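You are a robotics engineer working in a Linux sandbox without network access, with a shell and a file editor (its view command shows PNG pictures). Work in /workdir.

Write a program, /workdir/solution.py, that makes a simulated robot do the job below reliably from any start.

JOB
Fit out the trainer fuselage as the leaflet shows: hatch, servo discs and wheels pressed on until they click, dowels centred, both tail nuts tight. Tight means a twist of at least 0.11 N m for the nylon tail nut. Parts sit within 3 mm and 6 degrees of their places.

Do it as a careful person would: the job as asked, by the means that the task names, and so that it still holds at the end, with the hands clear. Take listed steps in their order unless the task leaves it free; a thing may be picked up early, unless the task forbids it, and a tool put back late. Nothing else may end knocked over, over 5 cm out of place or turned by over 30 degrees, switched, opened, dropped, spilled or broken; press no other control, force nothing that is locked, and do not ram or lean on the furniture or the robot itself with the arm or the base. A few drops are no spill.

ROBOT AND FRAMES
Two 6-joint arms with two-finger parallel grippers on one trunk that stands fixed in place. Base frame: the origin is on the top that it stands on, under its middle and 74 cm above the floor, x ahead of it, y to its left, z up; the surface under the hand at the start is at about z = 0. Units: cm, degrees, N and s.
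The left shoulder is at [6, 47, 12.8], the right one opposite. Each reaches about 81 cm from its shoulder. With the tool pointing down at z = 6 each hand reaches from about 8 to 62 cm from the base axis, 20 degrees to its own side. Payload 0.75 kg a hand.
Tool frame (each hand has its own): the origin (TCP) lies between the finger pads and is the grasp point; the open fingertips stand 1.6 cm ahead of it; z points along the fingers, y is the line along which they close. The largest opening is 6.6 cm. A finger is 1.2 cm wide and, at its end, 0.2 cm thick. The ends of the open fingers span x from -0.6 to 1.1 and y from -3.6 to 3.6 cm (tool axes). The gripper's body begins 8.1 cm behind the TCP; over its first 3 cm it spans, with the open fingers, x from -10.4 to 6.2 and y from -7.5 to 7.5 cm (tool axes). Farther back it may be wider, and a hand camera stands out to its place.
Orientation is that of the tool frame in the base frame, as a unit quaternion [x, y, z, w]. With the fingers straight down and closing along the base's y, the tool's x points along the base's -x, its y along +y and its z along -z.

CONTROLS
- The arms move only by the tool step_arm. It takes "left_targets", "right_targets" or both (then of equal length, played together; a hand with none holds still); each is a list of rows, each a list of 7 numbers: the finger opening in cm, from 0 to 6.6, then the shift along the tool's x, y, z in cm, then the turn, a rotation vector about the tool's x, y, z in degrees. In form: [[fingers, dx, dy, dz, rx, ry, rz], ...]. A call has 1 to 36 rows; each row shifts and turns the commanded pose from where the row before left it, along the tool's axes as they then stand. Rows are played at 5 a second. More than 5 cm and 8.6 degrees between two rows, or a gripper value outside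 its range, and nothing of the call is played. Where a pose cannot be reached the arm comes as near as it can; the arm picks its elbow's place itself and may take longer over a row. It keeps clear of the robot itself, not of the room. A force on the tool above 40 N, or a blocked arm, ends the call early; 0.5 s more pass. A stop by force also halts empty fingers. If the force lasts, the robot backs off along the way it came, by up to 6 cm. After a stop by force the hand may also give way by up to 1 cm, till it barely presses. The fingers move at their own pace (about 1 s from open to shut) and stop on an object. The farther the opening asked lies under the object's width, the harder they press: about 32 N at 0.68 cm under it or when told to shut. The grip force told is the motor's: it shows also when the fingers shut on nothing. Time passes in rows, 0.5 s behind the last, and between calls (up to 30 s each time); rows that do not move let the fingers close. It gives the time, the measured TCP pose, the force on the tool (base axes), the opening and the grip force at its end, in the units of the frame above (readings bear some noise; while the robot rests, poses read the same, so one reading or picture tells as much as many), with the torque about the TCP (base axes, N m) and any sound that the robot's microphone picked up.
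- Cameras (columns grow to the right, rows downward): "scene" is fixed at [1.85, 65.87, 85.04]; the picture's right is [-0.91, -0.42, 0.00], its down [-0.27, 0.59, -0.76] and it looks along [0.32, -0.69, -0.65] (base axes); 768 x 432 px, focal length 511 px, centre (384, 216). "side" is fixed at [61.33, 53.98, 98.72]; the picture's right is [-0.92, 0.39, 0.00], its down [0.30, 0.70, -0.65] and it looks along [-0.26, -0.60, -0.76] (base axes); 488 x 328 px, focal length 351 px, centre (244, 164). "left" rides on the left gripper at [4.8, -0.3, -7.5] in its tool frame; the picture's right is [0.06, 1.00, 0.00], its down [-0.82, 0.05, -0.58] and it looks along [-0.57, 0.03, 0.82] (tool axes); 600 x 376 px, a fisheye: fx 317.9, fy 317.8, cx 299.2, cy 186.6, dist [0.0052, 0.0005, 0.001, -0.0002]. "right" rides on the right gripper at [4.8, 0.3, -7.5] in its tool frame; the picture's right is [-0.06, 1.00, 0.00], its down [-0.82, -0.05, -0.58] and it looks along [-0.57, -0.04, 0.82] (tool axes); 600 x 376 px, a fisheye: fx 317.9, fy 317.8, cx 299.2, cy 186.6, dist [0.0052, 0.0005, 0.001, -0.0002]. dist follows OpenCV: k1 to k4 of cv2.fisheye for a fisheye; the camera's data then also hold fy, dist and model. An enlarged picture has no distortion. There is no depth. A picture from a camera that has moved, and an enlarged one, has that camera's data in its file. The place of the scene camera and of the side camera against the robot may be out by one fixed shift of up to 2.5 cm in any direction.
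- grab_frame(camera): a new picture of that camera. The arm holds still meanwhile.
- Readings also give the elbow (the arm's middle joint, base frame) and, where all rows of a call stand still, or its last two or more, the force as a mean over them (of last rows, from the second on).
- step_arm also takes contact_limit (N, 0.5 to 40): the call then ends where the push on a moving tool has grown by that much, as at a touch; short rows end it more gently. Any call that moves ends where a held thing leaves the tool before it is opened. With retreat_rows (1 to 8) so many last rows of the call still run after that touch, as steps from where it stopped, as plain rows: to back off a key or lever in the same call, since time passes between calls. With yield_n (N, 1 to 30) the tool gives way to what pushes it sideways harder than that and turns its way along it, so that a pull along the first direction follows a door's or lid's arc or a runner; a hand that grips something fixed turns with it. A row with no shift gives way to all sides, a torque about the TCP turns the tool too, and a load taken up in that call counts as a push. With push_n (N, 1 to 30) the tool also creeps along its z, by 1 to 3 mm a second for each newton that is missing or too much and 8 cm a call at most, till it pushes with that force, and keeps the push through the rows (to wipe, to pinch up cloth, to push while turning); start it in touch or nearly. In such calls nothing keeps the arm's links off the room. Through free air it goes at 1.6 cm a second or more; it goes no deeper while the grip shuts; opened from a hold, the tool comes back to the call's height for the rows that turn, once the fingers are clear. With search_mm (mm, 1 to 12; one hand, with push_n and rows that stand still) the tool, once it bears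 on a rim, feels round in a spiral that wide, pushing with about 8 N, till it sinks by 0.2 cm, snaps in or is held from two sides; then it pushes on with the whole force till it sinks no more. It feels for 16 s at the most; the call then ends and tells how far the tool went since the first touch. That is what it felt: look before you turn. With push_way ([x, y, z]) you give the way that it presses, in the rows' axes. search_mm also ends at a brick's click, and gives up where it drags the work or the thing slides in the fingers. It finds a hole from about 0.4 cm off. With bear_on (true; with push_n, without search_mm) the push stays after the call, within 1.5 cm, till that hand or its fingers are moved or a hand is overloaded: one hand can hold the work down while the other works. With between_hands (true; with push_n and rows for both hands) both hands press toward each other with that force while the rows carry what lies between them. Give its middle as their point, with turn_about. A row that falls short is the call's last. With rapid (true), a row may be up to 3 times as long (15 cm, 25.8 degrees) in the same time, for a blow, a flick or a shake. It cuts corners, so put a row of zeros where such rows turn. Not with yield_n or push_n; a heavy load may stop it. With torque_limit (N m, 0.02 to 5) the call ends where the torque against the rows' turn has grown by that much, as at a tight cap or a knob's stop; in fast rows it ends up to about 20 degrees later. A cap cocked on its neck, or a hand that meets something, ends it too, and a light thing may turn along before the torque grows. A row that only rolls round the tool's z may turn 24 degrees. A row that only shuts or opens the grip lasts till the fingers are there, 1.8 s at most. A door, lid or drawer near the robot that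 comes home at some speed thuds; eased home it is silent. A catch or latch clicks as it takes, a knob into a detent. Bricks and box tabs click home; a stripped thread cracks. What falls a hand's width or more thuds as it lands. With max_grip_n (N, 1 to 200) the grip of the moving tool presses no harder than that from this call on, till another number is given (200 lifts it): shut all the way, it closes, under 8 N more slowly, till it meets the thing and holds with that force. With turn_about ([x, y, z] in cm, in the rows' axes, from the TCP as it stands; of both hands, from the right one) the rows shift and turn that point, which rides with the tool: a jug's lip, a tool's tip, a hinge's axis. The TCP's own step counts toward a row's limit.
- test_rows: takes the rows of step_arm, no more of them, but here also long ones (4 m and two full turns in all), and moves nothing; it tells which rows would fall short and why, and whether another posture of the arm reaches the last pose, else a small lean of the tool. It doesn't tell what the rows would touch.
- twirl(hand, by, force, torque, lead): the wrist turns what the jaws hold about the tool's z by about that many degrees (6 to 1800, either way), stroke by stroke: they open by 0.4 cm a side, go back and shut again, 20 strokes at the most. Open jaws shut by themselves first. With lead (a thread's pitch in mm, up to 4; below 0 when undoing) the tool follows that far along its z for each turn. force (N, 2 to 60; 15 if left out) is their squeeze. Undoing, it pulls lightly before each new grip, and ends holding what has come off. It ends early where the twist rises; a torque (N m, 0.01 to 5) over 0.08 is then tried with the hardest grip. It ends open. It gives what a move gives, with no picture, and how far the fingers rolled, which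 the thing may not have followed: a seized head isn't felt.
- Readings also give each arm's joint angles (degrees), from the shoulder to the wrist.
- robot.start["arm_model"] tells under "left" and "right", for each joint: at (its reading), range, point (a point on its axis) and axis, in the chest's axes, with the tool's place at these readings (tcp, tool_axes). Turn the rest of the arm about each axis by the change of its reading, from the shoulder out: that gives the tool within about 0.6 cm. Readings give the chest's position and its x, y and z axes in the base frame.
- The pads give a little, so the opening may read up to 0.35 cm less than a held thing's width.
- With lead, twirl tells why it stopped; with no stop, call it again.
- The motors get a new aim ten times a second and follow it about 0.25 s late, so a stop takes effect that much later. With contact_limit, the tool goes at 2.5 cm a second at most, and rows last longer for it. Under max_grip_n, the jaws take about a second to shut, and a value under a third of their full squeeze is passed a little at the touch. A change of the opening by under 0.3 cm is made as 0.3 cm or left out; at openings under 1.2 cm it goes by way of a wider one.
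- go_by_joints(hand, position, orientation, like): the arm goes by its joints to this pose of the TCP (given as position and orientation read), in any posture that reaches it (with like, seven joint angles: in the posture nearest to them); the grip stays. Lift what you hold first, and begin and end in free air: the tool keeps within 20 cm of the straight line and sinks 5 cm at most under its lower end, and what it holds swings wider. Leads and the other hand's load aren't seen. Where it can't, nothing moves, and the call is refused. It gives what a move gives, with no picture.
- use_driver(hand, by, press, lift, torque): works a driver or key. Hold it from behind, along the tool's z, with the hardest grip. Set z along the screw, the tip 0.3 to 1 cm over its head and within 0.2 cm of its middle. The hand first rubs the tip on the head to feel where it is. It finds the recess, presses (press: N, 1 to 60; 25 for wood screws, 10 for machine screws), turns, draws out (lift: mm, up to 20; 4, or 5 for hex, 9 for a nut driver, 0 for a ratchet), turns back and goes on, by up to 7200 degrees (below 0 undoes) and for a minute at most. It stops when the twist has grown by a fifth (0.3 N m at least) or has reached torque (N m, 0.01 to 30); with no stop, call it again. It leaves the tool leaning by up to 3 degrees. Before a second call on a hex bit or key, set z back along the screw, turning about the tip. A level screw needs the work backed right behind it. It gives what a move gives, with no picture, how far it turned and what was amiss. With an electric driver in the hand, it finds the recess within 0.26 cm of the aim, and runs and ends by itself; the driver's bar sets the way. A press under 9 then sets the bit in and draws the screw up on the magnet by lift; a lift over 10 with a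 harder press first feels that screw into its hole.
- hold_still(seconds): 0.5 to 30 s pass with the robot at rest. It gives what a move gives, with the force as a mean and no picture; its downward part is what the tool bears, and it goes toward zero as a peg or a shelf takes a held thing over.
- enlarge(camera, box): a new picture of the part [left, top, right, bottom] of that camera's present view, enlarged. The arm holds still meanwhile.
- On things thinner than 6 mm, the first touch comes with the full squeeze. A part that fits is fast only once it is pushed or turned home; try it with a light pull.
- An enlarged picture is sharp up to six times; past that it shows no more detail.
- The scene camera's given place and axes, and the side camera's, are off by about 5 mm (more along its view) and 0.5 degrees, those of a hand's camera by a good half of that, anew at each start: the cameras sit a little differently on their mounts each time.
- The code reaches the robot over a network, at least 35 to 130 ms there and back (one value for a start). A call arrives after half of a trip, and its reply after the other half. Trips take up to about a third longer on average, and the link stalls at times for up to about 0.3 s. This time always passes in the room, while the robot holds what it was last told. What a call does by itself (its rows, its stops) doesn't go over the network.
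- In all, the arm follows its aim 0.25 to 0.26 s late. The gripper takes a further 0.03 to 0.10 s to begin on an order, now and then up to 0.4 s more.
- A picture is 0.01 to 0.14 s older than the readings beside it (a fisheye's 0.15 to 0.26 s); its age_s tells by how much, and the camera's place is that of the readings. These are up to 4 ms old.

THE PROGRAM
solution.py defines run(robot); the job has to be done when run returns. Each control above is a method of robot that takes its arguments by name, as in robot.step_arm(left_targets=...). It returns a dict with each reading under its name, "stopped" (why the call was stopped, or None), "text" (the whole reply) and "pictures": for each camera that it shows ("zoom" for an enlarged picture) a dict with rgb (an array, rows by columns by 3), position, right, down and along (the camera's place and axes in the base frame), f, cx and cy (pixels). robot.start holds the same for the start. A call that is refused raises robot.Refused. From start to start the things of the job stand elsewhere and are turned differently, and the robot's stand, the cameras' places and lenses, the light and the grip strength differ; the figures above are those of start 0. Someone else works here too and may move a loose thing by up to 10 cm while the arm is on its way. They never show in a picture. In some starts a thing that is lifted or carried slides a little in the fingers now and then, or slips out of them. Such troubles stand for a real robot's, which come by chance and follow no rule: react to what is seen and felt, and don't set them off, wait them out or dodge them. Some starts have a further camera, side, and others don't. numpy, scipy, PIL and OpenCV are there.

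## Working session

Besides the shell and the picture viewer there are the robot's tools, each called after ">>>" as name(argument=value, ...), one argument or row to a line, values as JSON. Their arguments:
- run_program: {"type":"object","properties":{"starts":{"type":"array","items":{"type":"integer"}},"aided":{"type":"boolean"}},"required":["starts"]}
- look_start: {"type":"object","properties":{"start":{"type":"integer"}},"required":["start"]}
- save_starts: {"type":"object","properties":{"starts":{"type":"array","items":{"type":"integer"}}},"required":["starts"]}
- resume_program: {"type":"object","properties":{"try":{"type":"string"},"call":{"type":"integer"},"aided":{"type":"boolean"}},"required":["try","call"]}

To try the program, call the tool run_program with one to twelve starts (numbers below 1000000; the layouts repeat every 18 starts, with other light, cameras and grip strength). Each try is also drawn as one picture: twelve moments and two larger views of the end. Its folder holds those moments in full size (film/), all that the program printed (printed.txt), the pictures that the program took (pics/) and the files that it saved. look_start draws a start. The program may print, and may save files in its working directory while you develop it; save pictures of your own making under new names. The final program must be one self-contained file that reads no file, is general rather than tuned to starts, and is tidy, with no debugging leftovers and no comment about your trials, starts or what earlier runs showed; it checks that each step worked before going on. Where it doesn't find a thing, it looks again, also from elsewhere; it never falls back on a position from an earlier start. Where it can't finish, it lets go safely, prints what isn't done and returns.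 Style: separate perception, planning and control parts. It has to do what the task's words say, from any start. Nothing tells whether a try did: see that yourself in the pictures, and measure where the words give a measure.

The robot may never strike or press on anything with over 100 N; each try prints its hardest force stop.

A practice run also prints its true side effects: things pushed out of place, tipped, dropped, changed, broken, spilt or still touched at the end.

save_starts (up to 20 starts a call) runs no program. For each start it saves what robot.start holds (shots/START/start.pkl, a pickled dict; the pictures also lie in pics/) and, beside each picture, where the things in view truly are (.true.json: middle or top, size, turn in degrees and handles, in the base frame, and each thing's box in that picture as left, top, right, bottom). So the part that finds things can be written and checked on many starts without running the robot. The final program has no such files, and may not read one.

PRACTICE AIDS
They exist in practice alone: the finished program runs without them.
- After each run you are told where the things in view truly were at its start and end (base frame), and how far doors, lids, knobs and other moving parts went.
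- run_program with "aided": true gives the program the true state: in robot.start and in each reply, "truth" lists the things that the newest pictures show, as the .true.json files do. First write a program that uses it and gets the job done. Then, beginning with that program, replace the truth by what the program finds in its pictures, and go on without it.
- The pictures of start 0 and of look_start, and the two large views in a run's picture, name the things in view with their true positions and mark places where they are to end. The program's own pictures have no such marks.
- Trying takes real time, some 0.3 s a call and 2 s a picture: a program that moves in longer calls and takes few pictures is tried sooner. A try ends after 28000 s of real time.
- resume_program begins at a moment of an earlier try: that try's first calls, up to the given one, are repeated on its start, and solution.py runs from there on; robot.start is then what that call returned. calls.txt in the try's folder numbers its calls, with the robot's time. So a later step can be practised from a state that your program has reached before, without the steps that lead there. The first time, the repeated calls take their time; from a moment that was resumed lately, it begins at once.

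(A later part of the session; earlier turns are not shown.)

```bash
cd /workdir; cat src/60_hand.py src/65_insert.py
```

```text
# ======================================================================================================
# CONTROL: one arm. Its soft joints sag, and trail their aims by an amount that depends on the way they last went.
# ======================================================================================================
def signs(values):
    return np.where(values > 0, 1, -1)


class Hand:
    SOFTNESS = np.array([0.68, 0.26, 0.24, 1.1, 0.45, 2.8])  # degrees for a newton metre

    def __init__(self, robot, calibration, side):
        self.robot, self.calibration, self.side, self.arm = robot, calibration, side, calibration.arms[side]
        self.ways, self.bias, self.fingers = np.zeros(6), np.zeros(6), MAX_OPENING
        self.load, self.hold, self.span, self.unseen = None, None, 0.0, 0
        self.sounds, self.command, self.aim = "", None, None
        self.read(robot.start)

    def read(self, reply):
        self.reply, self.joints = reply, self.arm.solve(read_pose(reply, self.side))
        self.opening = reply[self.side + "_gripper_width"]
        self.sounds += str(reply.get("heard") or "")
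        if self.load and self.opening < self.span - min(0.8, 0.6 * self.span):
            self.release()
            raise Trouble("it slipped out of the fingers")
        if reply.get("stopped"):
            raise Stopped(reply["stopped"])

    def grasp(self, thing, grip):
        self.set_fingers(0)
        if abs(self.opening - grip.width + 0.15) > 0.4 or self.opening < 0.15:
            raise Trouble("the fingers missed it")
        self.load, self.hold, self.span, self.unseen = thing, grip.squared(inverse(self.tool) @ thing.pose), self.opening, 0

    def release(self):
        self.load.pose, self.load = self.tool @ self.hold, None

    @property
    def tool(self):
        return self.calibration.tool(self.side, self.joints)

    def balls(self, opening=None):
        fingers = hand_balls(self.opening if opening is None else opening)
        return np.vstack([fingers, moved_balls(self.hold, SKINS[self.load.kind])]) if self.load else fingers

    def lag(self, joints, ways):
        upper, fore, hand = np.sin(np.radians([joints[1] + self.arm.bend, joints[1] + joints[2], joints[1] + joints[2] + joints[4]]))
        sag = np.array([0, 0.8 * upper + 0.65 * fore + 0.15 * hand, 0.52 * fore + 0.35 * hand, 0, 0.2 * hand, 0])
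        return sag + self.bias - ways * np.array([0.34, 0.17 + 0.47 * abs(sag[1]), 0.45, 0.15, 0.15, 0.2])

    def order(self, control, command, **arguments):
        """Makes a call that leaves the robot with this commanded pose, unless it ends early."""
        try:
            reply = control(**arguments)
        except self.robot.Refused:
            raise OutOfReach
        short = "out of reach" in reply["text"]
        self.command = None if short or reply.get("stopped") else command
        self.read(reply)
        if short:
            raise OutOfReach

    def commanded(self):
        """The pose last commanded; after a move that ended early, the arm is told afresh to stay where it is."""
        if self.command is None:
            with contextlib.suppress(Stopped, OutOfReach):
                self.send(self.joints)
        return read_pose(self.reply, self.side) if self.command is None else self.command

    def send(self, joints):
        """Has the joints go straight to these readings, which is the most exact way to make a short move."""
        self.aim, goal = joints, self.arm.tool(joints - self.lag(joints, self.ways))
        self.order(self.robot.go_by_joints, goal, hand=self.side, position=goal[:3, 3].tolist(),
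                   orientation=Rotation.from_matrix(goal[:3, :3]).as_quat().tolist(), like=self.reply[self.side + "_joint angles"])

    def play(self, poses, **options):
        """Sends poses (as the robot reads them) in rows."""
        stops = [self.commanded()]
        for start, goal in zip(stops + poses, poses):
            count = int(max(np.linalg.norm(goal[:3, 3] - start[:3, 3]) / 4.8, angle_between(start, goal) / 8.3)) + 1
            stops += [blend(start, goal, n / count) for n in range(1, count + 1)]
        for first in range(0, len(stops) - 1, 36):
            some = stops[first:first + 37]
            steps = [inverse(start) @ goal for start, goal in zip(some, some[1:])]
            rows = [[float(v) for v in (self.fingers, *step[:3, 3], *np.degrees(turn_vector(step)))] for step in steps]
            self.order(self.robot.step_arm, some[-1], **{self.side + "_targets": rows}, **options)

    def turn_to(self, before, after):
        self.ways = np.where(np.abs(after - before) > 0.02, signs(after - before), self.ways)

    def follow(self, path, opening=None, **options):
        """Has the joints themselves follow a path of readings and come to rest; the fingers may be set first."""
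        here = self.commanded()
        poses, self.fingers = ([], self.fingers) if opening is None else ([here], opening)
        for before, after in zip(path, path[1:]):
            self.turn_to(before, after)
            poses.append(self.arm.tool(after - self.lag(after, self.ways)))
        self.aim = path[-1]
        self.play(poses + poses[-1:], **options)

    def travel(self, corners):
        """Goes by way of corners in joint space, slowly near both ends."""
        marks = np.r_[0, np.cumsum([self.arm.sweep(*pair) for pair in zip(corners, corners[1:])])]
        stops = [0.0]
        while stops[-1] < marks[-1]:
            stops.append(stops[-1] + min(3.6, 1.2 + 0.5 * stops[-1], 0.7 + 0.35 * (marks[-1] - stops[-1])))
        stops = np.array(stops) * marks[-1] / max(stops[-1], 1e-9)
        self.follow(np.array([np.interp(stops, marks, joint) for joint in np.transpose(corners)]).T)

    def line(self, start, goal, step):
        count = int(max(np.linalg.norm(goal[:3, 3] - start[:3, 3]), angle_between(start, goal) / 4) / step) + 1
        path = self.calibration.joints(self.side, np.array([blend(start, goal, n / count) for n in range(count + 1)]))
        if np.isnan(path).any():
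            raise OutOfReach
        return path

    def trace(self, poses, step=0.6):
        """Moves the tool through free air, in straight lines from pose to pose."""
        self.follow(np.vstack([self.line(start, goal, step)[bool(n):] for n, (start, goal) in enumerate(zip([self.tool, *poses], poses))]))

    def stroke(self, start, goal, step=0.4, **options):
        """Goes on from where the tool has homed in, perhaps into touch."""
        self.follow(self.line(start, goal, step), **options)

    def step(self, goal):
        """Goes on to a pose close to the one last aimed at."""
        joints = self.calibration.joints(self.side, goal)
        if np.isnan(joints).any():
            raise OutOfReach
        self.turn_to(self.aim, joints)
        self.send(joints)

    def miss(self, goal, point):
        return apply(self.tool, point) - apply(goal, point)

    def creep(self, goal, way, before, trust=0.5):
        self.creep_along(lambda back: pose(-back * way) @ goal, before, trust)

    def creep_along(self, course, before, trust=0.5, run_up=1.6):
        """One step of an approach on which each joint keeps turning one way; `course` gives the poses by their distance
        from the goal. `trust` is how much of the step's error is put down to the joints' lag; with none, the joints
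        take up their places for the approach."""
        back = min(before, 0.25 + (before - 0.25) * (run_up - 0.25) / 1.35) if before > 0.25 else before
        onward, end, *backs = self.calibration.joints(self.side, np.array([course(d) for d in (-0.2, 0, back, back / 2)]))
        near = next((joints for joints in backs if self.arm.slack(joints) > -4), end)
        ways, start = signs(onward - end), self.joints
        aim = near if before < 0.3 else end - ways * np.maximum(ways * (end - near), 0.4 * back)
        if np.isnan(aim + onward).any():
            raise OutOfReach
        self.ways = ways if trust or before < 0.3 else signs(aim - start)
        self.send(aim)
        if before > 0:
            told = (self.ways * (self.joints - start) > 0.08) | (self.ways * (aim - self.joints) > 0)
            self.bias = np.clip(self.bias + (trust or 0.7) * told * (self.joints - aim), -1.5, 1.5)

    def push(self, goals, point, forces):
        """Aims so far beyond poses that the tool, held there at one of its points, pushes with these forces in turn."""
        path, poses = self.calibration.joints(self.side, np.broadcast_to(goals, (len(forces), 4, 4))), []
        if np.isnan(path).any():
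            raise OutOfReach
        for before, joints, force in zip([path[0], *path], path, forces @ self.calibration.fuselage[:3, :3].T):
            self.turn_to(before, joints)
            torque = np.r_[force, np.cross(apply(self.arm.tool(joints), point), force)] @ np.degrees(self.arm.twists(joints)) / 100
            poses.append(self.arm.tool(joints - self.lag(joints, self.ways) + self.SOFTNESS * torque))
        self.play(poses)

    def wiggle(self, goal, point, way, force, nudge):
        """Pushes along `way` while nudging the tool round and round, so that friction does not keep it from giving way."""
        nudges = circling(way, nudge * np.array([0, 0.5, 1, 1, 1, 1, 1, 0.75, 0.4, 0, 0]), 72)
        here, onward = self.calibration.joints(self.side, np.array([goal, pose(0.2 * way) @ goal]))
        self.ways = np.nan_to_num(np.tanh((onward - here) / 0.1))
        self.push(goal, point, np.outer(np.minimum(1, 0.4 + 0.2 * np.arange(11)), force * way) + nudges)

    def rub(self, goal, point, way, force, reach):
        """Slides the tool round in a widening spiral, and back to its middle, while it pushes along `way`."""
        moves = circling(way, reach * np.r_[0, np.linspace(0.25, 1, 31), 0.6, 0.3, 0, 0], 30)
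        self.push(np.array([pose(move) @ goal for move in moves]), point, np.outer(np.ones(len(moves)), force * way))

    def set_fingers(self, opening, **options):
        self.fingers = float(np.clip(opening, 0, MAX_OPENING))
        self.play([self.commanded()], **options)

    def picture(self, box):
        reply = self.robot.enlarge(camera=self.side, box=box)
        self.sounds += str(reply.get("heard") or "")
        return reply["pictures"]["zoom"]

    def clicked(self):
        return "snap" in self.sounds or "click" in self.sounds


# ======================================================================================================
# CONTROL: putting a part in
# ======================================================================================================
class Insertion:
    """Brings the load of a hand home. Distances are reckoned back from the part's place, against the seat's way."""
    NUDGE = 4

    def __init__(self, job, hand, plan):
        self.job, self.hand, self.plan, self.seat, self.way = job, hand, plan, plan.seat, plan.seat.way
        self.offset, self.clear, hand.sounds = np.eye(4), plan.seat.clear, ""

    def tool(self, before):
        return self.offset @ self.seat.before(before) @ self.plan.seated @ inverse(self.hand.hold)

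    @property
    def point(self):
        return self.hand.hold[:3, 3]

    @property
    def short(self):
        return -self.hand.miss(self.tool(0), self.point) @ self.way

    def wiggle(self, goal, point, force):
        self.hand.wiggle(goal, point, self.way, force, self.NUDGE)

    def take_bearings(self, measure_hold=True):
        self.job.check_hold(self.hand, measure_hold).fix_on_fuselage(self.job.scene.solids(self.hand.load))
        if self.hand.unseen > 2 and self.seat in SEATS:
            raise Trouble("it is not in the hand as it was")

    def carry_out(self):
        hand, seat = self.hand, self.seat
        if not seat.holds(hand.tool @ hand.hold):
            self.come_near()
            self.enter(seat.gate)
        if seat.second and self.short > seat.second.before - 0.6:
            self.thread(seat.second)
        if seat.depth > 0.6:
            self.advance(seat.short)
        for _ in range(4):
            if seat.second and 0.06 < abs(self.short) < 1:
                hand.creep(self.tool(-0.5 * self.short), np.sign(self.short) * self.way, 0)
        print(seat.name, "short", self.short, hand.sounds)  # DBG
        for _ in range(2):
            if seat.clicks and not hand.clicked():
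                self.press(self.point)
        hand.release()
        hand.set_fingers(self.plan.grip.loose)
        self.leave()

    def come_near(self):
        self.job.move(self.hand, self.tool(self.clear))
        self.take_bearings()

    def leave(self):
        self.job.back_off(self.hand, approach_distance(self.seat.kind, self.plan.grip))

    def draw_out(self):
        self.hand.trace([self.seat.before(self.clear - self.short) @ self.hand.tool])

    def enter(self, gate):
        """Finds the way through a gate, aiming a little differently each time that it fails."""
        hand, seat, aims = self.hand, self.seat, Aims(self.seat, gate)
        points = apply(inverse(self.plan.seated) @ seat.pose, gate.points)
        misses = lambda: hand.miss(self.tool(gate.before), apply(hand.hold, points))
        creep = lambda *step: hand.creep_along(lambda back: self.tool(gate.before + back), *step, run_up=self.clear - gate.before)
        for attempt in range(8):
            self.offset = aims.best()
            for _ in range(3):
                for before, trust in ((1.6, 0), (1.1, 1), (0.65, 0.7)):
                    creep(before, trust)
                self.take_bearings()
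                creep(0.25)
                if np.linalg.norm(np.cross(misses().mean(0), self.way)) < 0.8 * gate.capture:
                    break
            self.offset = globals().get("MISAIM", lambda s, a: np.eye(4))(seat, attempt) @ self.offset  # DBG
            creep(-0.15)
            tried, tip = hand.tool @ hand.hold @ inverse(seat.before(gate.before) @ self.plan.seated), apply(hand.hold, points.mean(0))
            print(seat.name, "try", attempt, "miss", misses().mean(0))  # DBG
            if gate.before < 0.6:
                if not seat.clicks or self.snap_on(tip, 0.4 + 0.04 * attempt):
                    return
            else:
                creep(-0.55)
                for last in (False, True):
                    if min(misses() @ self.way) > 0.3:
                        self.take_bearings()
                    if min(misses() @ self.way) > 0.3:
                        return
                    if not last:
                        self.wiggle(self.tool(self.short), tip, 5)
                        creep(-0.7)
                        print("wiggled", misses().mean(0))  # DBG
            aims.rule_out(tried)
        raise Trouble("it does not go in")

    def snap_on(self, tip, most):
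        """Feels a shallow part into its seat, and presses it only if it has sunk to less than `most` short."""
        hand, entered = self.hand, self.seat.depth - 0.15
        self.wiggle(self.tool(entered), tip, 4)
        print("light", hand.miss(self.tool(0), tip), hand.sounds)  # DBG
        if self.short > entered + 0.05:
            hand.rub(self.tool(self.short - 0.05), tip, self.way, 3, 0.26)
            self.wiggle(self.tool(entered), tip, 4)
            print("rubbed", hand.miss(self.tool(0), tip), hand.sounds)  # DBG
        if self.short < most:
            self.press(tip)
        if self.short < -0.3 and not hand.clicked():
            raise Trouble("it found nothing to hold it")
        return hand.clicked()

    def press(self, point):
        """Pushes harder and harder till a click is heard, and lets up again."""
        short = self.short
        for share in (0.45, 0.72, 1):
            try:
                if not self.hand.clicked():
                    short = min(short, self.short + 0.1)
                    self.wiggle(self.tool(short), point, share * self.seat.clicks)
                    print("press", share, self.hand.miss(self.tool(0), point), self.hand.reply[self.hand.side + "_force"], self.hand.sounds)  # DBG
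            except Stopped:
                print("press stopped", share, self.hand.reply["stopped"], self.hand.miss(self.tool(0), point), self.hand.sounds)  # DBG
                break
        self.hand.push(self.tool(short), point, np.outer([4, 0, 0], self.way))

    def advance(self, end):
        """Goes on in short strokes for as long as the load follows; tells whether it got to the end."""
        for _ in range(8):
            now = self.short
            if now < end + 0.15:
                break
            goal = max(now - 1.5, end - 0.05)
            self.hand.stroke(self.tool(now), self.tool(goal))
            if self.short > goal + 0.3:
                self.wiggle(self.tool(self.short), self.point, 5)
                print("stuck", now, goal, self.short)  # DBG
            if self.short > now - 0.1:
                break
        return self.short < end + 0.3

    def thread(self, gate):
        """Finds the second hole for a rod that is through the first. The rod tips in the fingers as the hand rises and
        sinks, so its end is rubbed up and down the far wall."""
        hand, aims = self.hand, Aims(self.seat, gate)
        if not self.advance(gate.before + 0.9):
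            raise Trouble("it sticks in the first hole")
        for attempt in range(6):
            self.offset = aims.best()
            hand.stroke(hand.tool, self.tool(gate.before + 1.2))
            self.take_bearings(measure_hold=False)
            hand.stroke(hand.tool, self.tool(gate.before - 0.65), 0.3)
            wall = self.short
            print("thread", attempt, hand.miss(self.tool(gate.before), self.point))  # DBG
            for rise in np.interp(np.arange(1, 25), (0, 6, 18, 24), (0, -0.42, 0.42, 0)) if wall > gate.before - 0.4 else ():
                hand.step(shift(z=rise) @ self.tool(wall - 0.5))
                print("  scan", round(rise, 2), hand.miss(self.tool(gate.before), self.point), hand.reply[hand.side + "_force"])  # DBG
                if self.short < wall - 0.28:
                    break
            if self.short < max(wall - 0.28, gate.before - 0.4):
                self.offset = shift(z=hand.miss(self.tool(self.short), self.point)[2]) @ self.offset
                if self.advance(gate.before - 1.1):
                    return
            aims.rule_out(self.offset)
        raise Trouble("it does not find the second hole")


class Mounting(Insertion):
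    """Slides a wheel onto its axle. The wheel can swivel between the fingers, so the hand turns about the mouth of
    its hub, as it goes, to wherever there is room."""
    NUDGE = 0

    def __init__(self, job, hand, plan):
        super().__init__(job, hand, plan)
        self.room, self.leans = job.planner.room(hand.load), {}
        self.lay_course()

    @property
    def mouth(self):
        return apply(self.hand.hold @ inverse(self.plan.seated) @ self.seat.pose, self.seat.gate.points[0])

    def poise(self, tool, like, spread=2):
        return self.job.planner.poise(self.room, self.hand.side, tool, self.mouth, self.hand.opening + 0.15, like, spread)

    def lay_course(self):
        """Finds the turn of the hand at some places along the axle's line, as far out as there is room."""
        tool, self.leans = self.plan.put() @ spin("y", 6), {}
        for before in (0, 0.5, 1, 1.6, self.seat.clear, 3.8):
            tool = self.poise(super().tool(before), tool, 2 if before else 6)
            margin = self.job.planner.margin(self.room, self.hand.side, tool, self.hand.opening + 0.15)
            if before <= self.seat.clear or margin > 0.4:
                self.leans[before], self.clear = turn_vector(inverse(self.plan.put()) @ tool), before
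            print("lean", before, np.degrees(turn_vector(inverse(self.plan.put()) @ tool)), margin)  # DBG

    def tool(self, before):
        leaning = [np.interp(before, list(self.leans), angles) for angles in np.transpose(list(self.leans.values()))]
        turn = self.plan.put()[:3, :3] @ turn_matrix(leaning)
        return pose(apply(super().tool(before), self.mouth) - turn @ self.mouth, turn)

    def upward(self, tool):
        """Poses that lead from this one up into the open."""
        poses = [tool]
        for _ in range(3):
            poses.append(self.poise(shift(z=1.2) @ poses[-1], poses[-1], 1))
        return poses

    def come_near(self):
        self.job.move(self.hand, self.upward(self.tool(self.clear))[-1])
        self.take_bearings()
        self.lay_course()
        self.hand.trace(self.upward(self.tool(self.clear))[::-1])
        print("down", self.hand.miss(self.tool(self.clear), self.mouth), self.hand.reply[self.hand.side + "_force"])  # DBG

    def leave(self):
        self.hand.trace(self.upward(self.hand.tool))

    def draw_out(self):
        self.hand.trace([self.tool(before) for before in self.leans if before > self.short] + self.upward(self.tool(self.clear)))
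```

```bash
cd /workdir; cat src/70_job.py
```

```text
# ======================================================================================================
# THE JOB
# ======================================================================================================
WIDE, CLOSE = [95, 0, 505, 10], [100, 0, 500, 200]
FUSELAGE_VIEWS = [("right", (-25, 2, 10)), ("right", (-50, 0, 10)), ("left", (-6, 2, 10))]
TABLE_VIEWS = [(14, -9), (15, 12), (14, 27), (-6, 22), (-26, 22), (-46, 21), (-65, 14), (-66, -2)]
APPROACH = ((1.5, 0), (0.8, 1), (0.2, 0.7))
NUT_TORQUE = 0.16


class Job:
    def __init__(self, robot):
        self.robot, self.calibration, self.scene = robot, Calibration(robot.start), Scene()
        self.planner = Planner(self.calibration, self.scene)
        self.hands = {side: Hand(robot, self.calibration, side) for side in SIDES}

    # ---- moving and looking
    def go(self, hand, joints, opening=None):
        hand.fingers = hand.fingers if opening is None else opening
        balls = hand.balls() if opening is None else np.vstack([hand.balls(), hand.balls(opening)])
        hand.travel(self.planner.route(hand.side, hand.joints, joints, balls, hand.load))

    def park(self, hand):
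        if np.abs(hand.joints - PARKED[hand.side]).max() > 5:
            self.go(hand, PARKED[hand.side])

    def move(self, hand, tool, opening=None):
        """Takes a tool to a pose, after sending the other arm home."""
        self.park(next(other for other in self.hands.values() if other is not hand))
        joints = self.calibration.joints(hand.side, tool)
        if np.isnan(joints).any():
            raise OutOfReach
        self.go(hand, joints, opening)

    def look(self, hand, box):
        return Sight(self.calibration, hand.side, hand.picture(box), hand.opening)

    def look_at(self, point, sides=SIDES, distance=38):
        side, tool = self.planner.view(np.array(point, float), distance, sides)
        self.move(self.hands[side], tool, MAX_OPENING)
        return self.look(self.hands[side], WIDE)

    # ---- finding things
    def find_fuselage(self):
        """Roughly from the fixed camera, then closely from each hand, which also shows where the hands truly are."""
        picture, known = Picture(self.robot.start["pictures"]["scene"]), False
        colouring = Colouring(picture, inverse(self.calibration.fuselage) @ picture.camera)
        self.calibration.move_fuselage(notice_fuselage(colouring, (24, 15, 20)))
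        for side, point in FUSELAGE_VIEWS:
            for ahead, distance in ((0, 34), (5, 40), (-5, 40)):
                sight = self.look_at(np.add(point, (ahead, 0, 0)), [side], distance)
                sight.fix_on_fingers()
                if not known:
                    self.calibration.move_fuselage(notice_fuselage(sight.colouring(), (9 + 2 * abs(ahead), 6 + abs(ahead), 4), sight.hand()))
                if sight.fix_on_fuselage():
                    known = True
                    break
            else:
                raise Trouble("the fuselage was not found")

    def views(self, places, sides=lambda x: SIDES):
        """Pictures of those of these places on the table that a hand's camera can get over."""
        for x, y in places:
            with contextlib.suppress(Trouble):
                sight = self.look_at((x, y, 0), sides(x))
                sight.fix_on_fuselage(self.scene.solids())
                yield sight

    def survey(self):
        self.find_fuselage()
        sights = list(self.views(TABLE_VIEWS, lambda x: ["left" if x > -15 else "right"]))
        self.scene.adopt([thing for sight in sights for thing in sight.candidates(KIT, as_laid_out=True)])

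    def update_from(self, sight):
        """Forgets the loose things that a picture should show and doesn't, and takes in the missing ones that it shows."""
        for thing in list(self.scene.loose):
            if sight.shows(thing) and sight.measure(thing, thing.leeway(0.2, 2), self.scene.solids(thing)).quality < 0.5:
                self.scene.loose.remove(thing)
        self.scene.adopt(sight.candidates([kind for kind in KIT if self.scene.missing(kind)]))

    def search(self, kind, last):
        """Looks for a missing thing: first where it was last, then farther and farther from there."""
        for sight in self.views([last, *sorted(TABLE_VIEWS, key=lambda view: np.linalg.norm(view - last))]):
            self.update_from(sight)
            if not self.scene.missing(kind):
                return

    def locate(self, hand, thing, leeway=0.4):
        """Measures from close by where a thing lies."""
        seen = self.look(hand, CLOSE).measure(thing, thing.leeway(leeway, 4), self.scene.solids(thing))
        if seen.quality < 0.52:
            raise Trouble("it is not where it was")
        thing.pose = seen.pose

    def examine(self, sight, plan):
        """Measures how a part sits in its seat."""
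        thing, seat = plan.thing, plan.seat
        leeway = doubt(0.2, 2.5, pose(thing.centre))
        if seat.second:
            thing.pose = seat.before(seat.shortfall(thing.pose)[0]) @ plan.seated
            leeway = doubt(0.03 + 0.35 * np.abs(seat.way), 0.4, pose(thing.centre))
        sight.fix_on_fuselage(self.scene.solids())
        seen = sight.measure(thing, leeway, self.scene.solids(thing))
        print(seat.name, "seen", seen.quality, "short, aside", *seat.shortfall(seen.pose), "angle", angle_between(seen.pose, plan.seated))  # DBG
        if seen.quality < (0.38 if seat.second else 0.45):
            raise Trouble("it is not where it was put")
        thing.pose = seen.pose

    # ---- picking up
    def take(self, hand, plan):
        thing, grip = plan.thing, plan.grip
        back = approach_distance(thing.kind, grip)
        self.move(hand, plan.pick(back), grip.open)
        thing.pose = plan.lying
        if plan.seat.holds(plan.lying):
            self.examine(self.look(hand, CLOSE), plan)
        else:
            self.locate(hand, thing)
        plan.lying = thing.pose
        way = plan.pick()[:3, 2]
        for before, trust in APPROACH:
            hand.creep(plan.pick(back - 2.2), way, before, trust)
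        if back > 4:
            hand.stroke(plan.pick(back - 2), plan.pick(1.2), 0.7)
        hand.creep(plan.pick(0.6), way, 0.05, 0.6)
        hand.creep(plan.pick(), way, 0)
        hand.grasp(thing, grip)
        print(thing.kind.name, "grip miss", hand.miss(plan.pick(), (0.3, 0, 1.6)), "width", hand.opening - grip.width, "tilt", 180 - lean(hand.tool), hand.side, hand.reply[hand.side + "_finger_force"])  # DBG

    def check_hold(self, hand, measure=True):
        """Takes a picture and measures in it how the load sits in the fingers."""
        sight = self.look(hand, CLOSE)
        if measure:
            held = sight.find_held(hand.load.kind, hand.hold, self.scene.solids(hand.load))
            print("held", held.quality, np.r_[(d := pose_twist(inverse(PADS) @ held.pose @ inverse(hand.hold) @ PADS))[:3], np.degrees(d[3:])])  # DBG
            hand.hold = held.pose if held.quality > 0.45 else hand.hold
            hand.unseen = hand.unseen + 1 if held.quality < 0.33 else 0
        sight.carried = placed(hand.load.kind.solids, hand.hold)
        return sight

    def make_room(self, thing, seat):
        """Swings the tailplane a step round on its stand, towards where the hand has room to grip it."""
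        hand = self.hands["right"]
        self.move(hand, shift(z=3) @ self.planner.nudge(thing, seat)[0], 3)
        self.locate(hand, thing)
        start, goal, due = self.planner.nudge(thing, seat)
        self.move(hand, shift(z=3) @ start, 0)
        for before, trust in (*APPROACH, (0, 0.5)):
            hand.creep(start, -UP, before, trust)
        print("nudging", thing.pose[:3, 3], heading(thing.pose), start[:3, 3], start[:3, 2], hand.miss(start, (0.3, 0, 1.6)))  # DBG
        hand.stroke(start, goal, 0.3)
        hand.stroke(goal, blend(goal, start, 0.3))
        thing.pose = due
        hand.trace([shift(z=4) @ hand.tool], 1)
        hand.set_fingers(3)
        self.locate(hand, thing, 0.7)
        print("dragged to", thing.pose[:3, 3], heading(thing.pose), "due", due[:3, 3], heading(due))  # DBG

    # ---- putting in
    def insertion(self, hand, plan):
        return (Mounting if plan.seat.kind is WHEEL else Insertion)(self, hand, plan)

    def back_off(self, hand, distance):
        hand.trace(self.planner.withdrawal(hand.side, hand.tool, hand.balls(), distance), 1)

    def let_go(self, hand):
        """Opens fingers that are shut or hold something, and draws them back."""
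        if hand.load:
            hand.release()
        if hand.fingers == 0:
            with contextlib.suppress(Trouble):
                hand.set_fingers(hand.opening + 1.3)
                self.back_off(hand, 4)

    def inspect(self, hand, plan):
        """Whether the part that was just let go is seen to sit in its place; if it doesn't show, it is looked at from above."""
        seat = plan.seat
        for distance in (0, 22, 30):
            with contextlib.suppress(Trouble):
                self.examine(self.look_at(plan.thing.centre, SIDES, distance) if distance else self.look(hand, CLOSE), plan)
                short, aside = seat.shortfall(plan.thing.pose)
                if seat.clicks:
                    return hand.clicked() and np.hypot(short, aside) < 0.6
                return aside < 0.3 and abs(short - seat.short) < (0.2 if seat.second else 0.3)
        raise Trouble("it is not where it was put")

    def put_back(self, hand, plan):
        """Draws the load out of its seat and lays it where it came from."""
        short, aside = plan.seat.shortfall(hand.tool @ hand.hold)
        if -1 < short < plan.seat.clear + 0.3 and aside < 1.5:
            with contextlib.suppress(Trouble):
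                self.insertion(hand, plan).draw_out()
        spot = Seat.spot(plan.thing.kind, plan.lying)
        for _ in range(2):
            with contextlib.suppress(Trouble):
                if hand.load:
                    Insertion(self, hand, Plan(0, plan.side, plan.grip, plan.thing, plan.lying, spot, spot.pose)).carry_out()

    # ---- tightening
    def wind(self, hand, tools, entry):
        """Turns a nut stroke by stroke through these tool poses; tells whether it stopped the hand three times running."""
        self.move(hand, tools[entry] @ shift(z=-2.5), NUT_OPENING)
        self.look(hand, CLOSE).fix_on_fuselage(self.scene.solids())
        for before, trust in (*APPROACH, (0, 0.5)):
            hand.creep(tools[entry], tools[entry][:3, 2], before, trust)
        marks, stops = np.linspace(0, len(tools) - 1, int(len(tools) / 1.5) + 2), 0
        path = np.array([np.interp(marks, np.arange(len(tools)), joint) for joint in self.calibration.joints(hand.side, tools).T]).T
        reached = lambda: np.linalg.norm(path - hand.joints, axis=1).argmin()
        print("swing", len(tools), entry, tools[0][:3, 2], tools[-1][:3, 2])  # DBG
        for stroke in range(800 // (len(tools) - 3)):
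            hand.follow(path[max(reached(), 1)::-1], NUT_OPENING)
            if stroke and not stops:
                hand.bias = np.clip(hand.bias + 0.5 * (hand.joints - path[0]), -1.5, 1.5)
            miss = hand.miss(tools[0], (0.3, 0, 1.2)) @ tools[0][:3, :3]  # DBG
            try:
                hand.follow(path, 0, torque_limit=NUT_TORQUE)
                stops = 0
            except Stopped:
                stops += 1
            print("stroke", stroke, miss, reached(), "of", len(path), hand.opening, -hand.reply[hand.side + "_moment"][2], (hand.reply["stopped"] or "")[:60], hand.sounds)  # DBG
            if hand.opening < 1:
                raise Trouble("the fingers missed it")
            if stops > 2:
                return True
        return False

    def is_down(self, hand, nut, seat):
        sight = self.look(hand, CLOSE)
        sight.fix_on_fuselage(self.scene.solids())
        seen = sight.measure(nut, doubt([0.02, 0.02, 0.3], 0.3, pose(nut.centre)), self.scene.solids(nut))
        print(seat.name, "strokes done, seen", seen.quality, seen.pose[:3, 3] - seat.pose[:3, 3])  # DBG
        return seen.quality > 0.4 and seat.shortfall(seen.pose)[0] < 0.4

    def tighten(self, nut, seat):
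        """Winds a nut on till it is tight and seen to be down, with another stroke after each that fails."""
        for side, tools, entry in itertools.islice(self.planner.swings(nut, seat), 4):
            hand = self.hands[side]
            try:
                tight = self.wind(hand, tools, entry)
                hand.set_fingers(NUT_OPENING)
                self.back_off(hand, 3)
                if tight and self.is_down(hand, nut, seat):
                    return
            except Trouble as trouble:
                print(seat.name, "TROUBLE", trouble)  # DBG
                self.let_go(hand)
        raise Trouble("it did not come tight")

    # ---- the steps
    def next_plan(self, seat):
        """The next move that brings a part nearer to this seat."""
        if self.scene.missing(seat.kind):
            self.search(seat.kind, seat.pose[:2, 3] + (0, 15))
        things = [thing for thing in self.scene.loose if thing.kind is seat.kind]
        if not things:
            raise Trouble("it was not found")
        covered = [thing for thing in self.planner.covered(seat) if thing.kind is NUT] if seat.kind is TAILPLANE else []
        plan = covered and self.planner.relay(covered[0], SEATS[15])
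        return plan or self.planner.choose([thing for thing in things if seat.holds(thing.pose)] or things, seat)

    def carry_out(self, plan):
        hand = self.hands[plan.side]
        hand.sounds = ""
        self.take(hand, plan)
        if not plan.seat.holds(plan.lying):
            hand.trace(self.planner.lift(hand.side, hand.tool, hand.balls(), plan.thing), 0.9)
            self.check_hold(hand)
        self.insertion(hand, plan).carry_out()
        return self.inspect(hand, plan)

    def find_again(self, thing):
        if thing in self.scene.loose:
            self.scene.loose.remove(thing)
        self.search(thing.kind, thing.centre[:2])

    def recover(self, plan):
        """Frees the hand after a trouble, and finds the part again; tells whether it is in its place after all."""
        hand, thing = self.hands[plan.side], plan.thing
        self.planner.setbacks.append((plan.side, plan.put() if hand.load else plan.pick()))
        if hand.load and not plan.seat.holds(plan.lying) and not hand.clicked():
            self.put_back(hand, plan)
        self.let_go(hand)
        if plan.seat.holds(thing.pose):
            with contextlib.suppress(Trouble):
                return self.inspect(hand, plan)
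        self.find_again(thing)
        return False

    def free_tailplane(self, seat):
        thing = next(thing for thing in self.scene.loose if thing.kind is TAILPLANE)
        try:
            self.make_room(thing, seat)
        except Trouble as trouble:
            print(seat.name, "TROUBLE", trouble)  # DBG
            self.let_go(self.hands["right"])
            self.find_again(thing)

    def fit_part(self, seat):
        """Fits a part in its seat, in a limited number of moves."""
        for _ in range(12):
            plan = self.next_plan(seat)
            if plan is None and seat.kind is TAILPLANE:
                self.free_tailplane(seat)
                continue
            if plan is None:
                raise Trouble("no grip reaches both the part and its place")
            try:
                placed_well = self.carry_out(plan)
            except Trouble as trouble:
                print(seat.name, "TROUBLE", trouble, "at", plan.thing.centre, "from", apply(plan.lying, plan.thing.kind.centre))  # DBG
                placed_well = self.recover(plan)
            if placed_well and plan.seat is seat:
                plan.thing.pose = plan.seated
                self.scene.loose.remove(plan.thing)
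                self.scene.fitted.append(plan.thing)
                return plan.thing
            if plan.seat is seat:  # DBG
                print(seat.name, "NOT SEATED")  # DBG
        raise Trouble("it would not go into its place")

    def do_step(self, seat):
        thing = self.fit_part(seat)
        if seat.kind is NUT:
            self.tighten(thing, seat)

    def clear_hands(self):
        for hand in self.hands.values():
            self.let_go(hand)
            with contextlib.suppress(Trouble):
                self.park(hand)


def run(robot):
    job, left_to_do = Job(robot), list(SEATS)
    try:
        job.survey()
        for seat in SEATS:
            job.do_step(seat)
            left_to_do.remove(seat)
        print("Done: all parts are fitted and both tail nuts are tight.")
    except Trouble as trouble:
        print(f"Stopped at the {left_to_do[0].name}: {trouble}. Not done: {', '.join(seat.name for seat in left_to_do)}.")
    job.clear_hands()
```

```bash
cd /workdir; cat src/20_solids.py src/30_shapes.py src/32_parts.py
```

```text
# ======================================================================================================
# SHAPES: everything is a union of convex solids
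# ======================================================================================================
COLOURS = {
    "mat": (90, 108, 100), "red": (170, 48, 44), "white": (215, 217, 217), "ply": (185, 165, 126),
    "brown": (82, 58, 42), "black": (36, 37, 38), "foam": (46, 46, 54), "navy": (24, 28, 66),
    "blue": (48, 76, 146), "yellow": (200, 158, 40), "slate": (66, 71, 76), "rack": (94, 106, 122),
    "cream": (218, 217, 202), "beech": (134, 102, 70), "brass": (140, 122, 80), "lining": (176, 174, 168),
    "steel": (150, 152, 156), "hole": (70, 70, 70),
}
COLOUR_NAMES = list(COLOURS)
LOG_COLOURS = np.log(np.array(list(COLOURS.values())) + 20.0)
CHANGEABLE = np.array([name in ("steel", "brass", "hole") for name in COLOUR_NAMES])
DULL = np.array([name in ("steel", "hole", "lining", "slate") for name in COLOUR_NAMES])


class Solid:
    """The convex hull of points. `faces` gives other colours by outward direction; a solid that is not `traced`
    hides what lies behind it but its own outline is not looked for."""

    def __init__(self, points, colour, faces=(), traced=True):
        self.points = np.asarray(points, float)
        self.colour, self.faces, self.traced = colour, faces, traced
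        self.planes = None

    def prepare(self):
        if self.planes is not None:
            return self
        hull = ConvexHull(self.points)
        _, first, face = np.unique(np.round(hull.equations, 5) + 0.0, axis=0, return_index=True, return_inverse=True)
        self.planes, face = hull.equations[first], face.ravel()
        facet, corner = np.nonzero(face[:, None] < face[hull.neighbors])
        self.ends = np.c_[hull.simplices[facet, (corner + 1) % 3], hull.simplices[facet, (corner + 2) % 3]]
        self.sides = np.c_[face[facet], face[hull.neighbors[facet, corner]]]
        normals = self.planes[:, :3]
        self.sharp = np.sum(normals[self.sides[:, 0]] * normals[self.sides[:, 1]], axis=1) < 0.6
        self.paint = np.full(len(normals), COLOUR_NAMES.index(self.colour))
        for direction, colour in self.faces:
            self.paint[normals @ direction > 0.9] = COLOUR_NAMES.index(colour)
        self.centre = (self.points.min(0) + self.points.max(0)) / 2
        self.radius = np.linalg.norm(self.points - self.centre, axis=1).max()
        return self

    def moved(self, matrix, traced=None):
        other = copy.copy(self.prepare())
        other.points, other.centre = apply(matrix, self.points), apply(matrix, self.centre)
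        normals = self.planes[:, :3] @ matrix[:3, :3].T
        other.planes = np.c_[normals, self.planes[:, 3] - normals @ matrix[:3, 3]]
        other.traced = self.traced if traced is None else self.traced and traced
        return other


def placed(solids, matrix, traced=None):
    return [solid.moved(matrix, traced) for solid in solids]


def span(size):
    return (-size / 2, size / 2) if np.isscalar(size) else size


def box(x, y, z, colour, rounding=0.0, **more):
    """Each extent is a pair of bounds, or a width about zero."""
    low, high = np.sort([span(x), span(y), span(z)], axis=1).T
    signs = np.array(list(itertools.product((-1, 1), repeat=3)))
    corners = np.where(signs < 0, low + rounding, high - rounding)
    if rounding:
        octant = unit([p for p in itertools.product(range(5), repeat=3) if sum(p) == 4])
        corners = (corners[:, None] + rounding * signs[:, None] * octant).reshape(-1, 3)
    return Solid(corners, colour, **more)


def prism(outline, axis, bounds, colour, **more):
    return Solid([np.insert(np.array(p, float), "xyz".index(axis), b) for b in span(bounds) for p in outline], colour, **more)


def turned(profile, axis, centre, colour, sides=24, **more):
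    """A turned solid from (radius, place along the axis) pairs; `centre` holds the two other coordinates."""
    angles = np.arange(sides) * 2 * np.pi / sides
    ring = np.c_[np.cos(angles), np.sin(angles)]
    points = [np.insert(ring * radius + centre, "xyz".index(axis), at, axis=1) for radius, at in profile]
    return Solid(np.vstack(points), colour, **more)


def rod(radius, axis, centre, bounds, colour, **more):
    return turned([(radius, at) for at in span(bounds)], axis, centre, colour, **more)


def cast(solids, rays):
    """Depth, colour index and normal of what rays from the origin meet first."""
    depth, paint, normal = np.full(len(rays), np.inf), np.zeros(len(rays), int), np.zeros((len(rays), 3))
    directions = unit(rays)
    for solid in solids:
        reach = solid.centre @ solid.centre - solid.radius ** 2
        near = np.nonzero(directions @ solid.centre > np.sqrt(reach))[0] if reach > 0 else np.arange(len(rays))
        if not len(near):
            continue
        slope = rays[near] @ solid.planes[:, :3].T
        slope[slope == 0] = 1e-12
        crossing = -solid.planes[:, 3] / slope
        entries = np.where(slope < 0, crossing, -np.inf)
        face = entries.argmax(1)
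        entry = entries[np.arange(len(near)), face]
        hit = (entry < np.where(slope > 0, crossing, np.inf).min(1)) & (entry > 0) & (entry < depth[near])
        depth[near[hit]], paint[near[hit]] = entry[hit], solid.paint[face[hit]]
        normal[near[hit]] = solid.planes[face[hit], :3]
    return depth, paint, normal


# The fuselage's frame: origin on the table under the firewall, x towards the nose, y to the aircraft's left.
RIM, TRAY, BAY_FLOOR, TAIL_SEAT = 13.0, 11.4, 8.2, 13.2
POCKETS = ((-16.0, 1.55, 2.65), (-21.0, 1.45, 2.3), (-25.5, 1.05, 2.05), (-29.9, 1.05, 2.05), (-34.3, 1.05, 2.05))
DOWEL_HOLES, DOWEL_HEIGHT = (-13.4, -37.6), 12.1
STUD_X, STUD_Y, STUD_TOP = -55.35, 3.3, 15.43
AXLE_X, AXLE_Z, COLLAR_Y, AXLE_END = -9.5, 4.0, 8.8, 11.0
END_WALL, BACK_WALL, TAPE_LINE = -76.5, -30.5, 26.0


def fuselage_shape():
    tray = dict(z=(TRAY - 0.5, TRAY), colour="brown", faces=[(UP, "ply")])
    solids = [box(x, 7.2, (6, RIM), "ply") for x in ((-0.5, 0), (-12.5, -12), (-39, -38.5))]
    front = -12.5
    for x, half_length, half_width in POCKETS:
        solids.append(box((x + half_length, front), 7.2, **tray))
        front = x - half_length
        solids += [box((front, x + half_length), (side * half_width, side * 3.6), **tray) for side in (1, -1)]
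    solids += [
        box((-38.5, front), 7.2, **tray),
        box((-23.5, -12.5), 7.2, (6, 9.9), "foam", traced=False),
        box((-38.5, -23.5), 7.2, (6, 6.4), "foam", traced=False),
        box((-12, -0.5), 7.2, (6, BAY_FLOOR), "ply"),
        box((-2.5, -2.0), 4.3, (BAY_FLOOR, 8.9), "black"),
        box((-11.7, -11.2), 4.3, (BAY_FLOOR, 8.9), "black"),
        Solid([(x, side * y, z) for x, y, heights in ((-39, 4, (6, RIM)), (-59.3, 0.9, (11, 12.92)))
               for side in (1, -1) for z in heights], "red"),
        box((STUD_X - 3, STUD_X + 3), 9.04, (12.92, TAIL_SEAT), "ply"),
        box((-45.5, -1.5), 10.95, (0, 0.8), "brown"),
        rod(1.4, "z", (2.2, 0), (9, 14.4), "steel", sides=12, traced=False),
        box((0, 5.7), 3.6, (8, 11), "steel", traced=False),
        turned([(1.8, 5.7), (1.7, 6.85), (1.2, 8), (0.1, 9.2)], "x", (0, 10), "red", sides=16),
        prism([(y, edge * z) for y, z in ((-10.5, 0.1), (-7, 0.9), (7, 0.9), (10.5, 0.1)) for edge in (1, -1)], "x", 0.7, "black",
              traced=False).moved(shift(6.33, 0, 10) @ spin("x", -17)),
    ]
    for x in (-4.0, -32.5):
        solids.append(box((x - 0.75, x + 0.75), 8.0, (0.8, 6), "brown"))
        solids += [box((x - 0.75, x + 0.75), (side * 4.02, side * 5.19), (0.8, 8.48), "brown") for side in (1, -1)]
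    for side in (1, -1):
        outward = np.array([0, side, 0])
        leg = (AXLE_X - 1.1, AXLE_X + 1.1)
        solids += [
            box((-39, 0), (side * 3.6, side * 4.01), (6, RIM), "ply", faces=[(outward, "white"), (-outward, "lining")]),
            box((-39, 0), (side * 4.0, side * 4.015), (8.72, 10.62), "red"),
            box((-39, 0), (side * 4.0, side * 4.015), (7.88, 8.32), "navy"),
            box((-5.23, -2.0), (side * 2.12, side * 2.63), (BAY_FLOOR, 8.9), "black"),
            box((-11.7, -8.46), (side * 2.12, side * 2.63), (BAY_FLOOR, 8.9), "black"),
            turned([(0.2, TAIL_SEAT), (0.2, STUD_TOP - 0.15), (0.11, STUD_TOP)], "z", (STUD_X, side * STUD_Y), "steel", sides=12),
            prism([(side * 3.5, 6.08), (side * 8.5, 5.11), (side * 8.5, 4.8), (side * 3.5, 5.77)], "x", leg, "steel"),
            box(leg, (side * 8.2, side * 8.5), (2.99, 5.11), "steel"),
            rod(0.47, "y", (AXLE_X, AXLE_Z), (side * 8.5, side * COLLAR_Y), "steel", sides=16),
            turned([(0.19, side * COLLAR_Y), (0.19, side * (AXLE_END - 0.15)), (0.11, side * AXLE_END)], "y", (AXLE_X, AXLE_Z),
                   "steel", sides=12),
        ]
        solids += [rod(0.35, "y", (x, DOWEL_HEIGHT), (side * 3.595, side * 4.015), "hole") for x in DOWEL_HOLES]
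    return solids


def bench_shape():
    """The table, the walls, the leaflets on their shelves and the other kit beyond the tape."""
    leaflet = [(-13.75, 10.65), (-26.2, 38.3), (BACK_WALL, 38.3), (BACK_WALL, 10.65)]
    return [
        box((-90, 90), (-50, 70), (-9, 0), "mat"), box((-99, END_WALL), (-50, 90), (0, 120), "lining"),
        box((-90, 90), (-50, BACK_WALL), (0, 120), "lining"), prism(leaflet, "x", (-58.5, -16.5), "white"),
        box((-59.1, -15.85), (BACK_WALL, -13.3), (9.3, 10.65), "ply"), prism(leaflet, "x", (35, 80), "white"),
        *[box((x - 0.6, x + 0.6), (BACK_WALL, -15.1), (0, 9.3), "ply") for x in (-57.5, -17.5)],
        box((35, 80), (BACK_WALL, -13.3), (0, 10.65), "ply"), box((TAPE_LINE + 2.5, 80), (-14, 22), (0, 4), "beech"),
        box((34, 80), (-14, 22), (0, 9), "black")]


class Kind:
    """A sort of thing. Its frame lies under its middle, x forward; it looks the same after `period` degrees about z.
    `mark` is the colour by which it is first noticed; `stand` is what it is laid out on, at the height `raised`;
    `fallen` are the other ways in which it can lie on the table."""

    def __init__(self, name, solids, mark, period=360, stand=(), raised=0.0, fallen=()):
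        self.name, self.solids, self.mark, self.period = name, solids, COLOUR_NAMES.index(mark), period
        self.stand, self.rests = stand, [shift(z=raised), *fallen]
        self.points = np.vstack([solid.points for solid in solids])
        self.centre = (self.points.min(0) + self.points.max(0)) / 2
        self.radius = np.linalg.norm(self.points - self.centre, axis=1).max()
        self.marked_area = max(ConvexHull(solid.points[:, :2]).volume for solid in solids if solid.colour == mark)


def mirrored(outline):
    return [(x, side * y) for x, y in outline for side in (1, -1)]


def bore(radius, centre, top):
    return rod(radius, "z", centre, (top - 0.1, top + 0.004), "hole", sides=16)


SHAFT_Y, SHAFT_TOP, FLANGE = 1.0, 4.2, 2.62
WHEEL_RADIUS, WHEEL_HALF_WIDTH, DOWEL_HALF_LENGTH, FIN_THICKNESS, RIB_Y = 2.697, 0.845, 5.8, 0.6, 6.8
TYRE = [(radius, side * y) for radius, y in ((WHEEL_RADIUS, 0), (2.61, 0.46), (2.34, 0.76), (2.07, WHEEL_HALF_WIDTH)) for side in (1, -1)]

FUSELAGE = Kind("fuselage", fuselage_shape(), "red")
TANK = Kind("tank", [
    box(8.6, 4, (0, 3.8), "cream", 0.6), rod(0.87, "x", (0, 2.38), (4.3, 4.8), "black"),
    prism([(2.41, 0), (1.01, 0.8), (1.01, -0.8)], "z", (3.7, 3.804), "red"),
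    *[rod(0.16, "x", (y, 2.35), (4.3, 5.6), "brass", sides=8) for y in (0.4, -0.4)]], "cream")
HATCH = Kind("hatch", [
    box(12.4, 8, (0.48, 0.96), "red", 0.18), box(3.4, 1.6, (0.7, 2.2), "white", 0.26),
    box(10.8, 6.9, (0, 0.48), "ply", traced=False)], "red", 180)
PACK = Kind("battery pack", [box(3, 5.2, (0, 2.8), "yellow", 0.37)], "yellow", 180)
RECEIVER = Kind("receiver", [box(2.8, 4.5, (0, 1.8), "slate", 0.18), box(2.2, 3.8, (1.7, 1.82), "white")], "white", 180)
SERVO = Kind("servo", [
    box(2, 4, (0, 3.6), "blue", 0.15), box(1.9, 5.4, (FLANGE, 2.83), "blue"), rod(0.8, "z", (0, SHAFT_Y), (3.5, 3.8), "blue"),
    turned([(0.26, 3.8), (0.26, 4.12), (0.2, SHAFT_TOP)], "z", (0, SHAFT_Y), "brass", sides=12)], "blue")
DISC = Kind("servo disc", [
    turned([(1.16, 0.38), (1.2, 0.42), (1.2, 0.8), (1.16, 0.84)], "z", (0, 0), "white", sides=32),
    rod(0.6, "z", (0, 0), (0, 0.38), "white"), turned([(0.3, 0.84), (0.24, 0.92)], "z", (0, 0), "steel", sides=16)], "white", 0)
DOWEL = Kind("dowel", [
    turned([(0.22, -DOWEL_HALF_LENGTH), (0.3, -5.68), (0.3, 5.68), (0.22, DOWEL_HALF_LENGTH)], "y", (0, 0), "beech", sides=12)],
    "beech", 180, [box(2, (side * 3, side * 4.1), (-1.9, -0.1), "rack") for side in (1, -1)] + [box(3.3, 8.2, (-1.9, -1.6), "rack")],
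    1.9, [shift(z=0.3)])
TAILPLANE = Kind("tailplane", [
    prism(mirrored([(4.0, 0), (1.8, 12), (0.6, 13), (-2.8, 13), (-3.6, 12.2)]), "z", (0, 0.6), "white"),
    *[box((-3.5, 1.7), (side * 8.6, side * 11.4), (0.5, 0.604), "red") for side in (1, -1)],
    *[bore(0.26, (0, side * STUD_Y), 0.6) for side in (1, -1)]], "white", 360,
    [box(7, (side * RIB_Y - 0.5, side * RIB_Y + 0.5), (-1.8, 0), "rack") for side in (1, -1)] + [box(7, 14, (-1.8, -1.5), "rack")],
    1.8, [shift()])
FIN = Kind("fin", [
    box(4, 9, (0, 0.4), "brown", faces=[(UP, "ply")]),
    prism([(4.0, 0.4), (-0.2, 10.4), (-1.2, 11.2), (-3.6, 11.2), (-4.4, 10), (-3.8, 0.4)], "y", FIN_THICKNESS, "red"),
    box((-3.9, 0.5), FIN_THICKNESS + 0.01, (6.72, 8.18), "white"),
    *[bore(0.26, (0, side * STUD_Y), 0.4) for side in (1, -1)]], "red")
NUT = Kind("tail nut", [rod(0.9, "z", (0, 0), (0, 1.1), "black"), bore(0.24, (0, 0), 1.1)], "black", 0)
WHEEL = Kind("wheel", [
    turned(TYRE, "y", (0, 0), "black", sides=36), rod(1.43, "y", (0, 0), 1.7, "lining"), rod(0.25, "y", (0, 0), 1.71, "hole", sides=12)],
    "black", 180, [box(4.2, 2.9, (-3.07, -2.15), "rack"), box(8.6, 3.7, (-3.07, -2.75), "rack")], 3.07)


PADS = shift(0.3, 0, 1.2)


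def finger_shape(opening):
    """Both fingers in the tool's frame."""
    root = [(-1.93, 0.49, -3.2), (1.73, 0.28, -3.2), (-2.1, 2.3, -3.2), (1.78, 2.36, -3.2)]
    tip = [(x, y, 1.6) for x in (-0.14, 0.87) for y in (-0.016, 0.15)]
    bulge = [(-2.57, 0.67, -5), (-2.57, 2.7, -5), (2.62, 0.8, -4.45), (2.62, 2.63, -4.45), (2.8, 0.8, -5.2), (2.8, 2.7, -5.2)]
    bulge += [(x, y, -8) for x in (-2, 2) for y in (0.45, 2.7)]
    return [Solid([(x, side * (y + opening / 2), z) for x, y, z in points], "black")
            for side in (1, -1) for points in (root + tip, root + bulge)]


def gripper_shape():
    """The gripper behind the fingers: rail, camera and its stalk, motor, the block on its back, and the wrist."""
    rail = prism([(-1.9, -8), (1.9, -8), (-3, -10.4), (2.8, -10.4)], "y", 15, "black")
    extents = [((2.8, 6.2), 2.8, (-10.4, -7.9)), ((-4, 1.5), 3.6, (-17, -10)), ((-10.6, -4), 4.8, (-14, -9.7)), (8, 8, (-24, -14))]
    return [rail] + [box(*extent, "black") for extent in extents]
```

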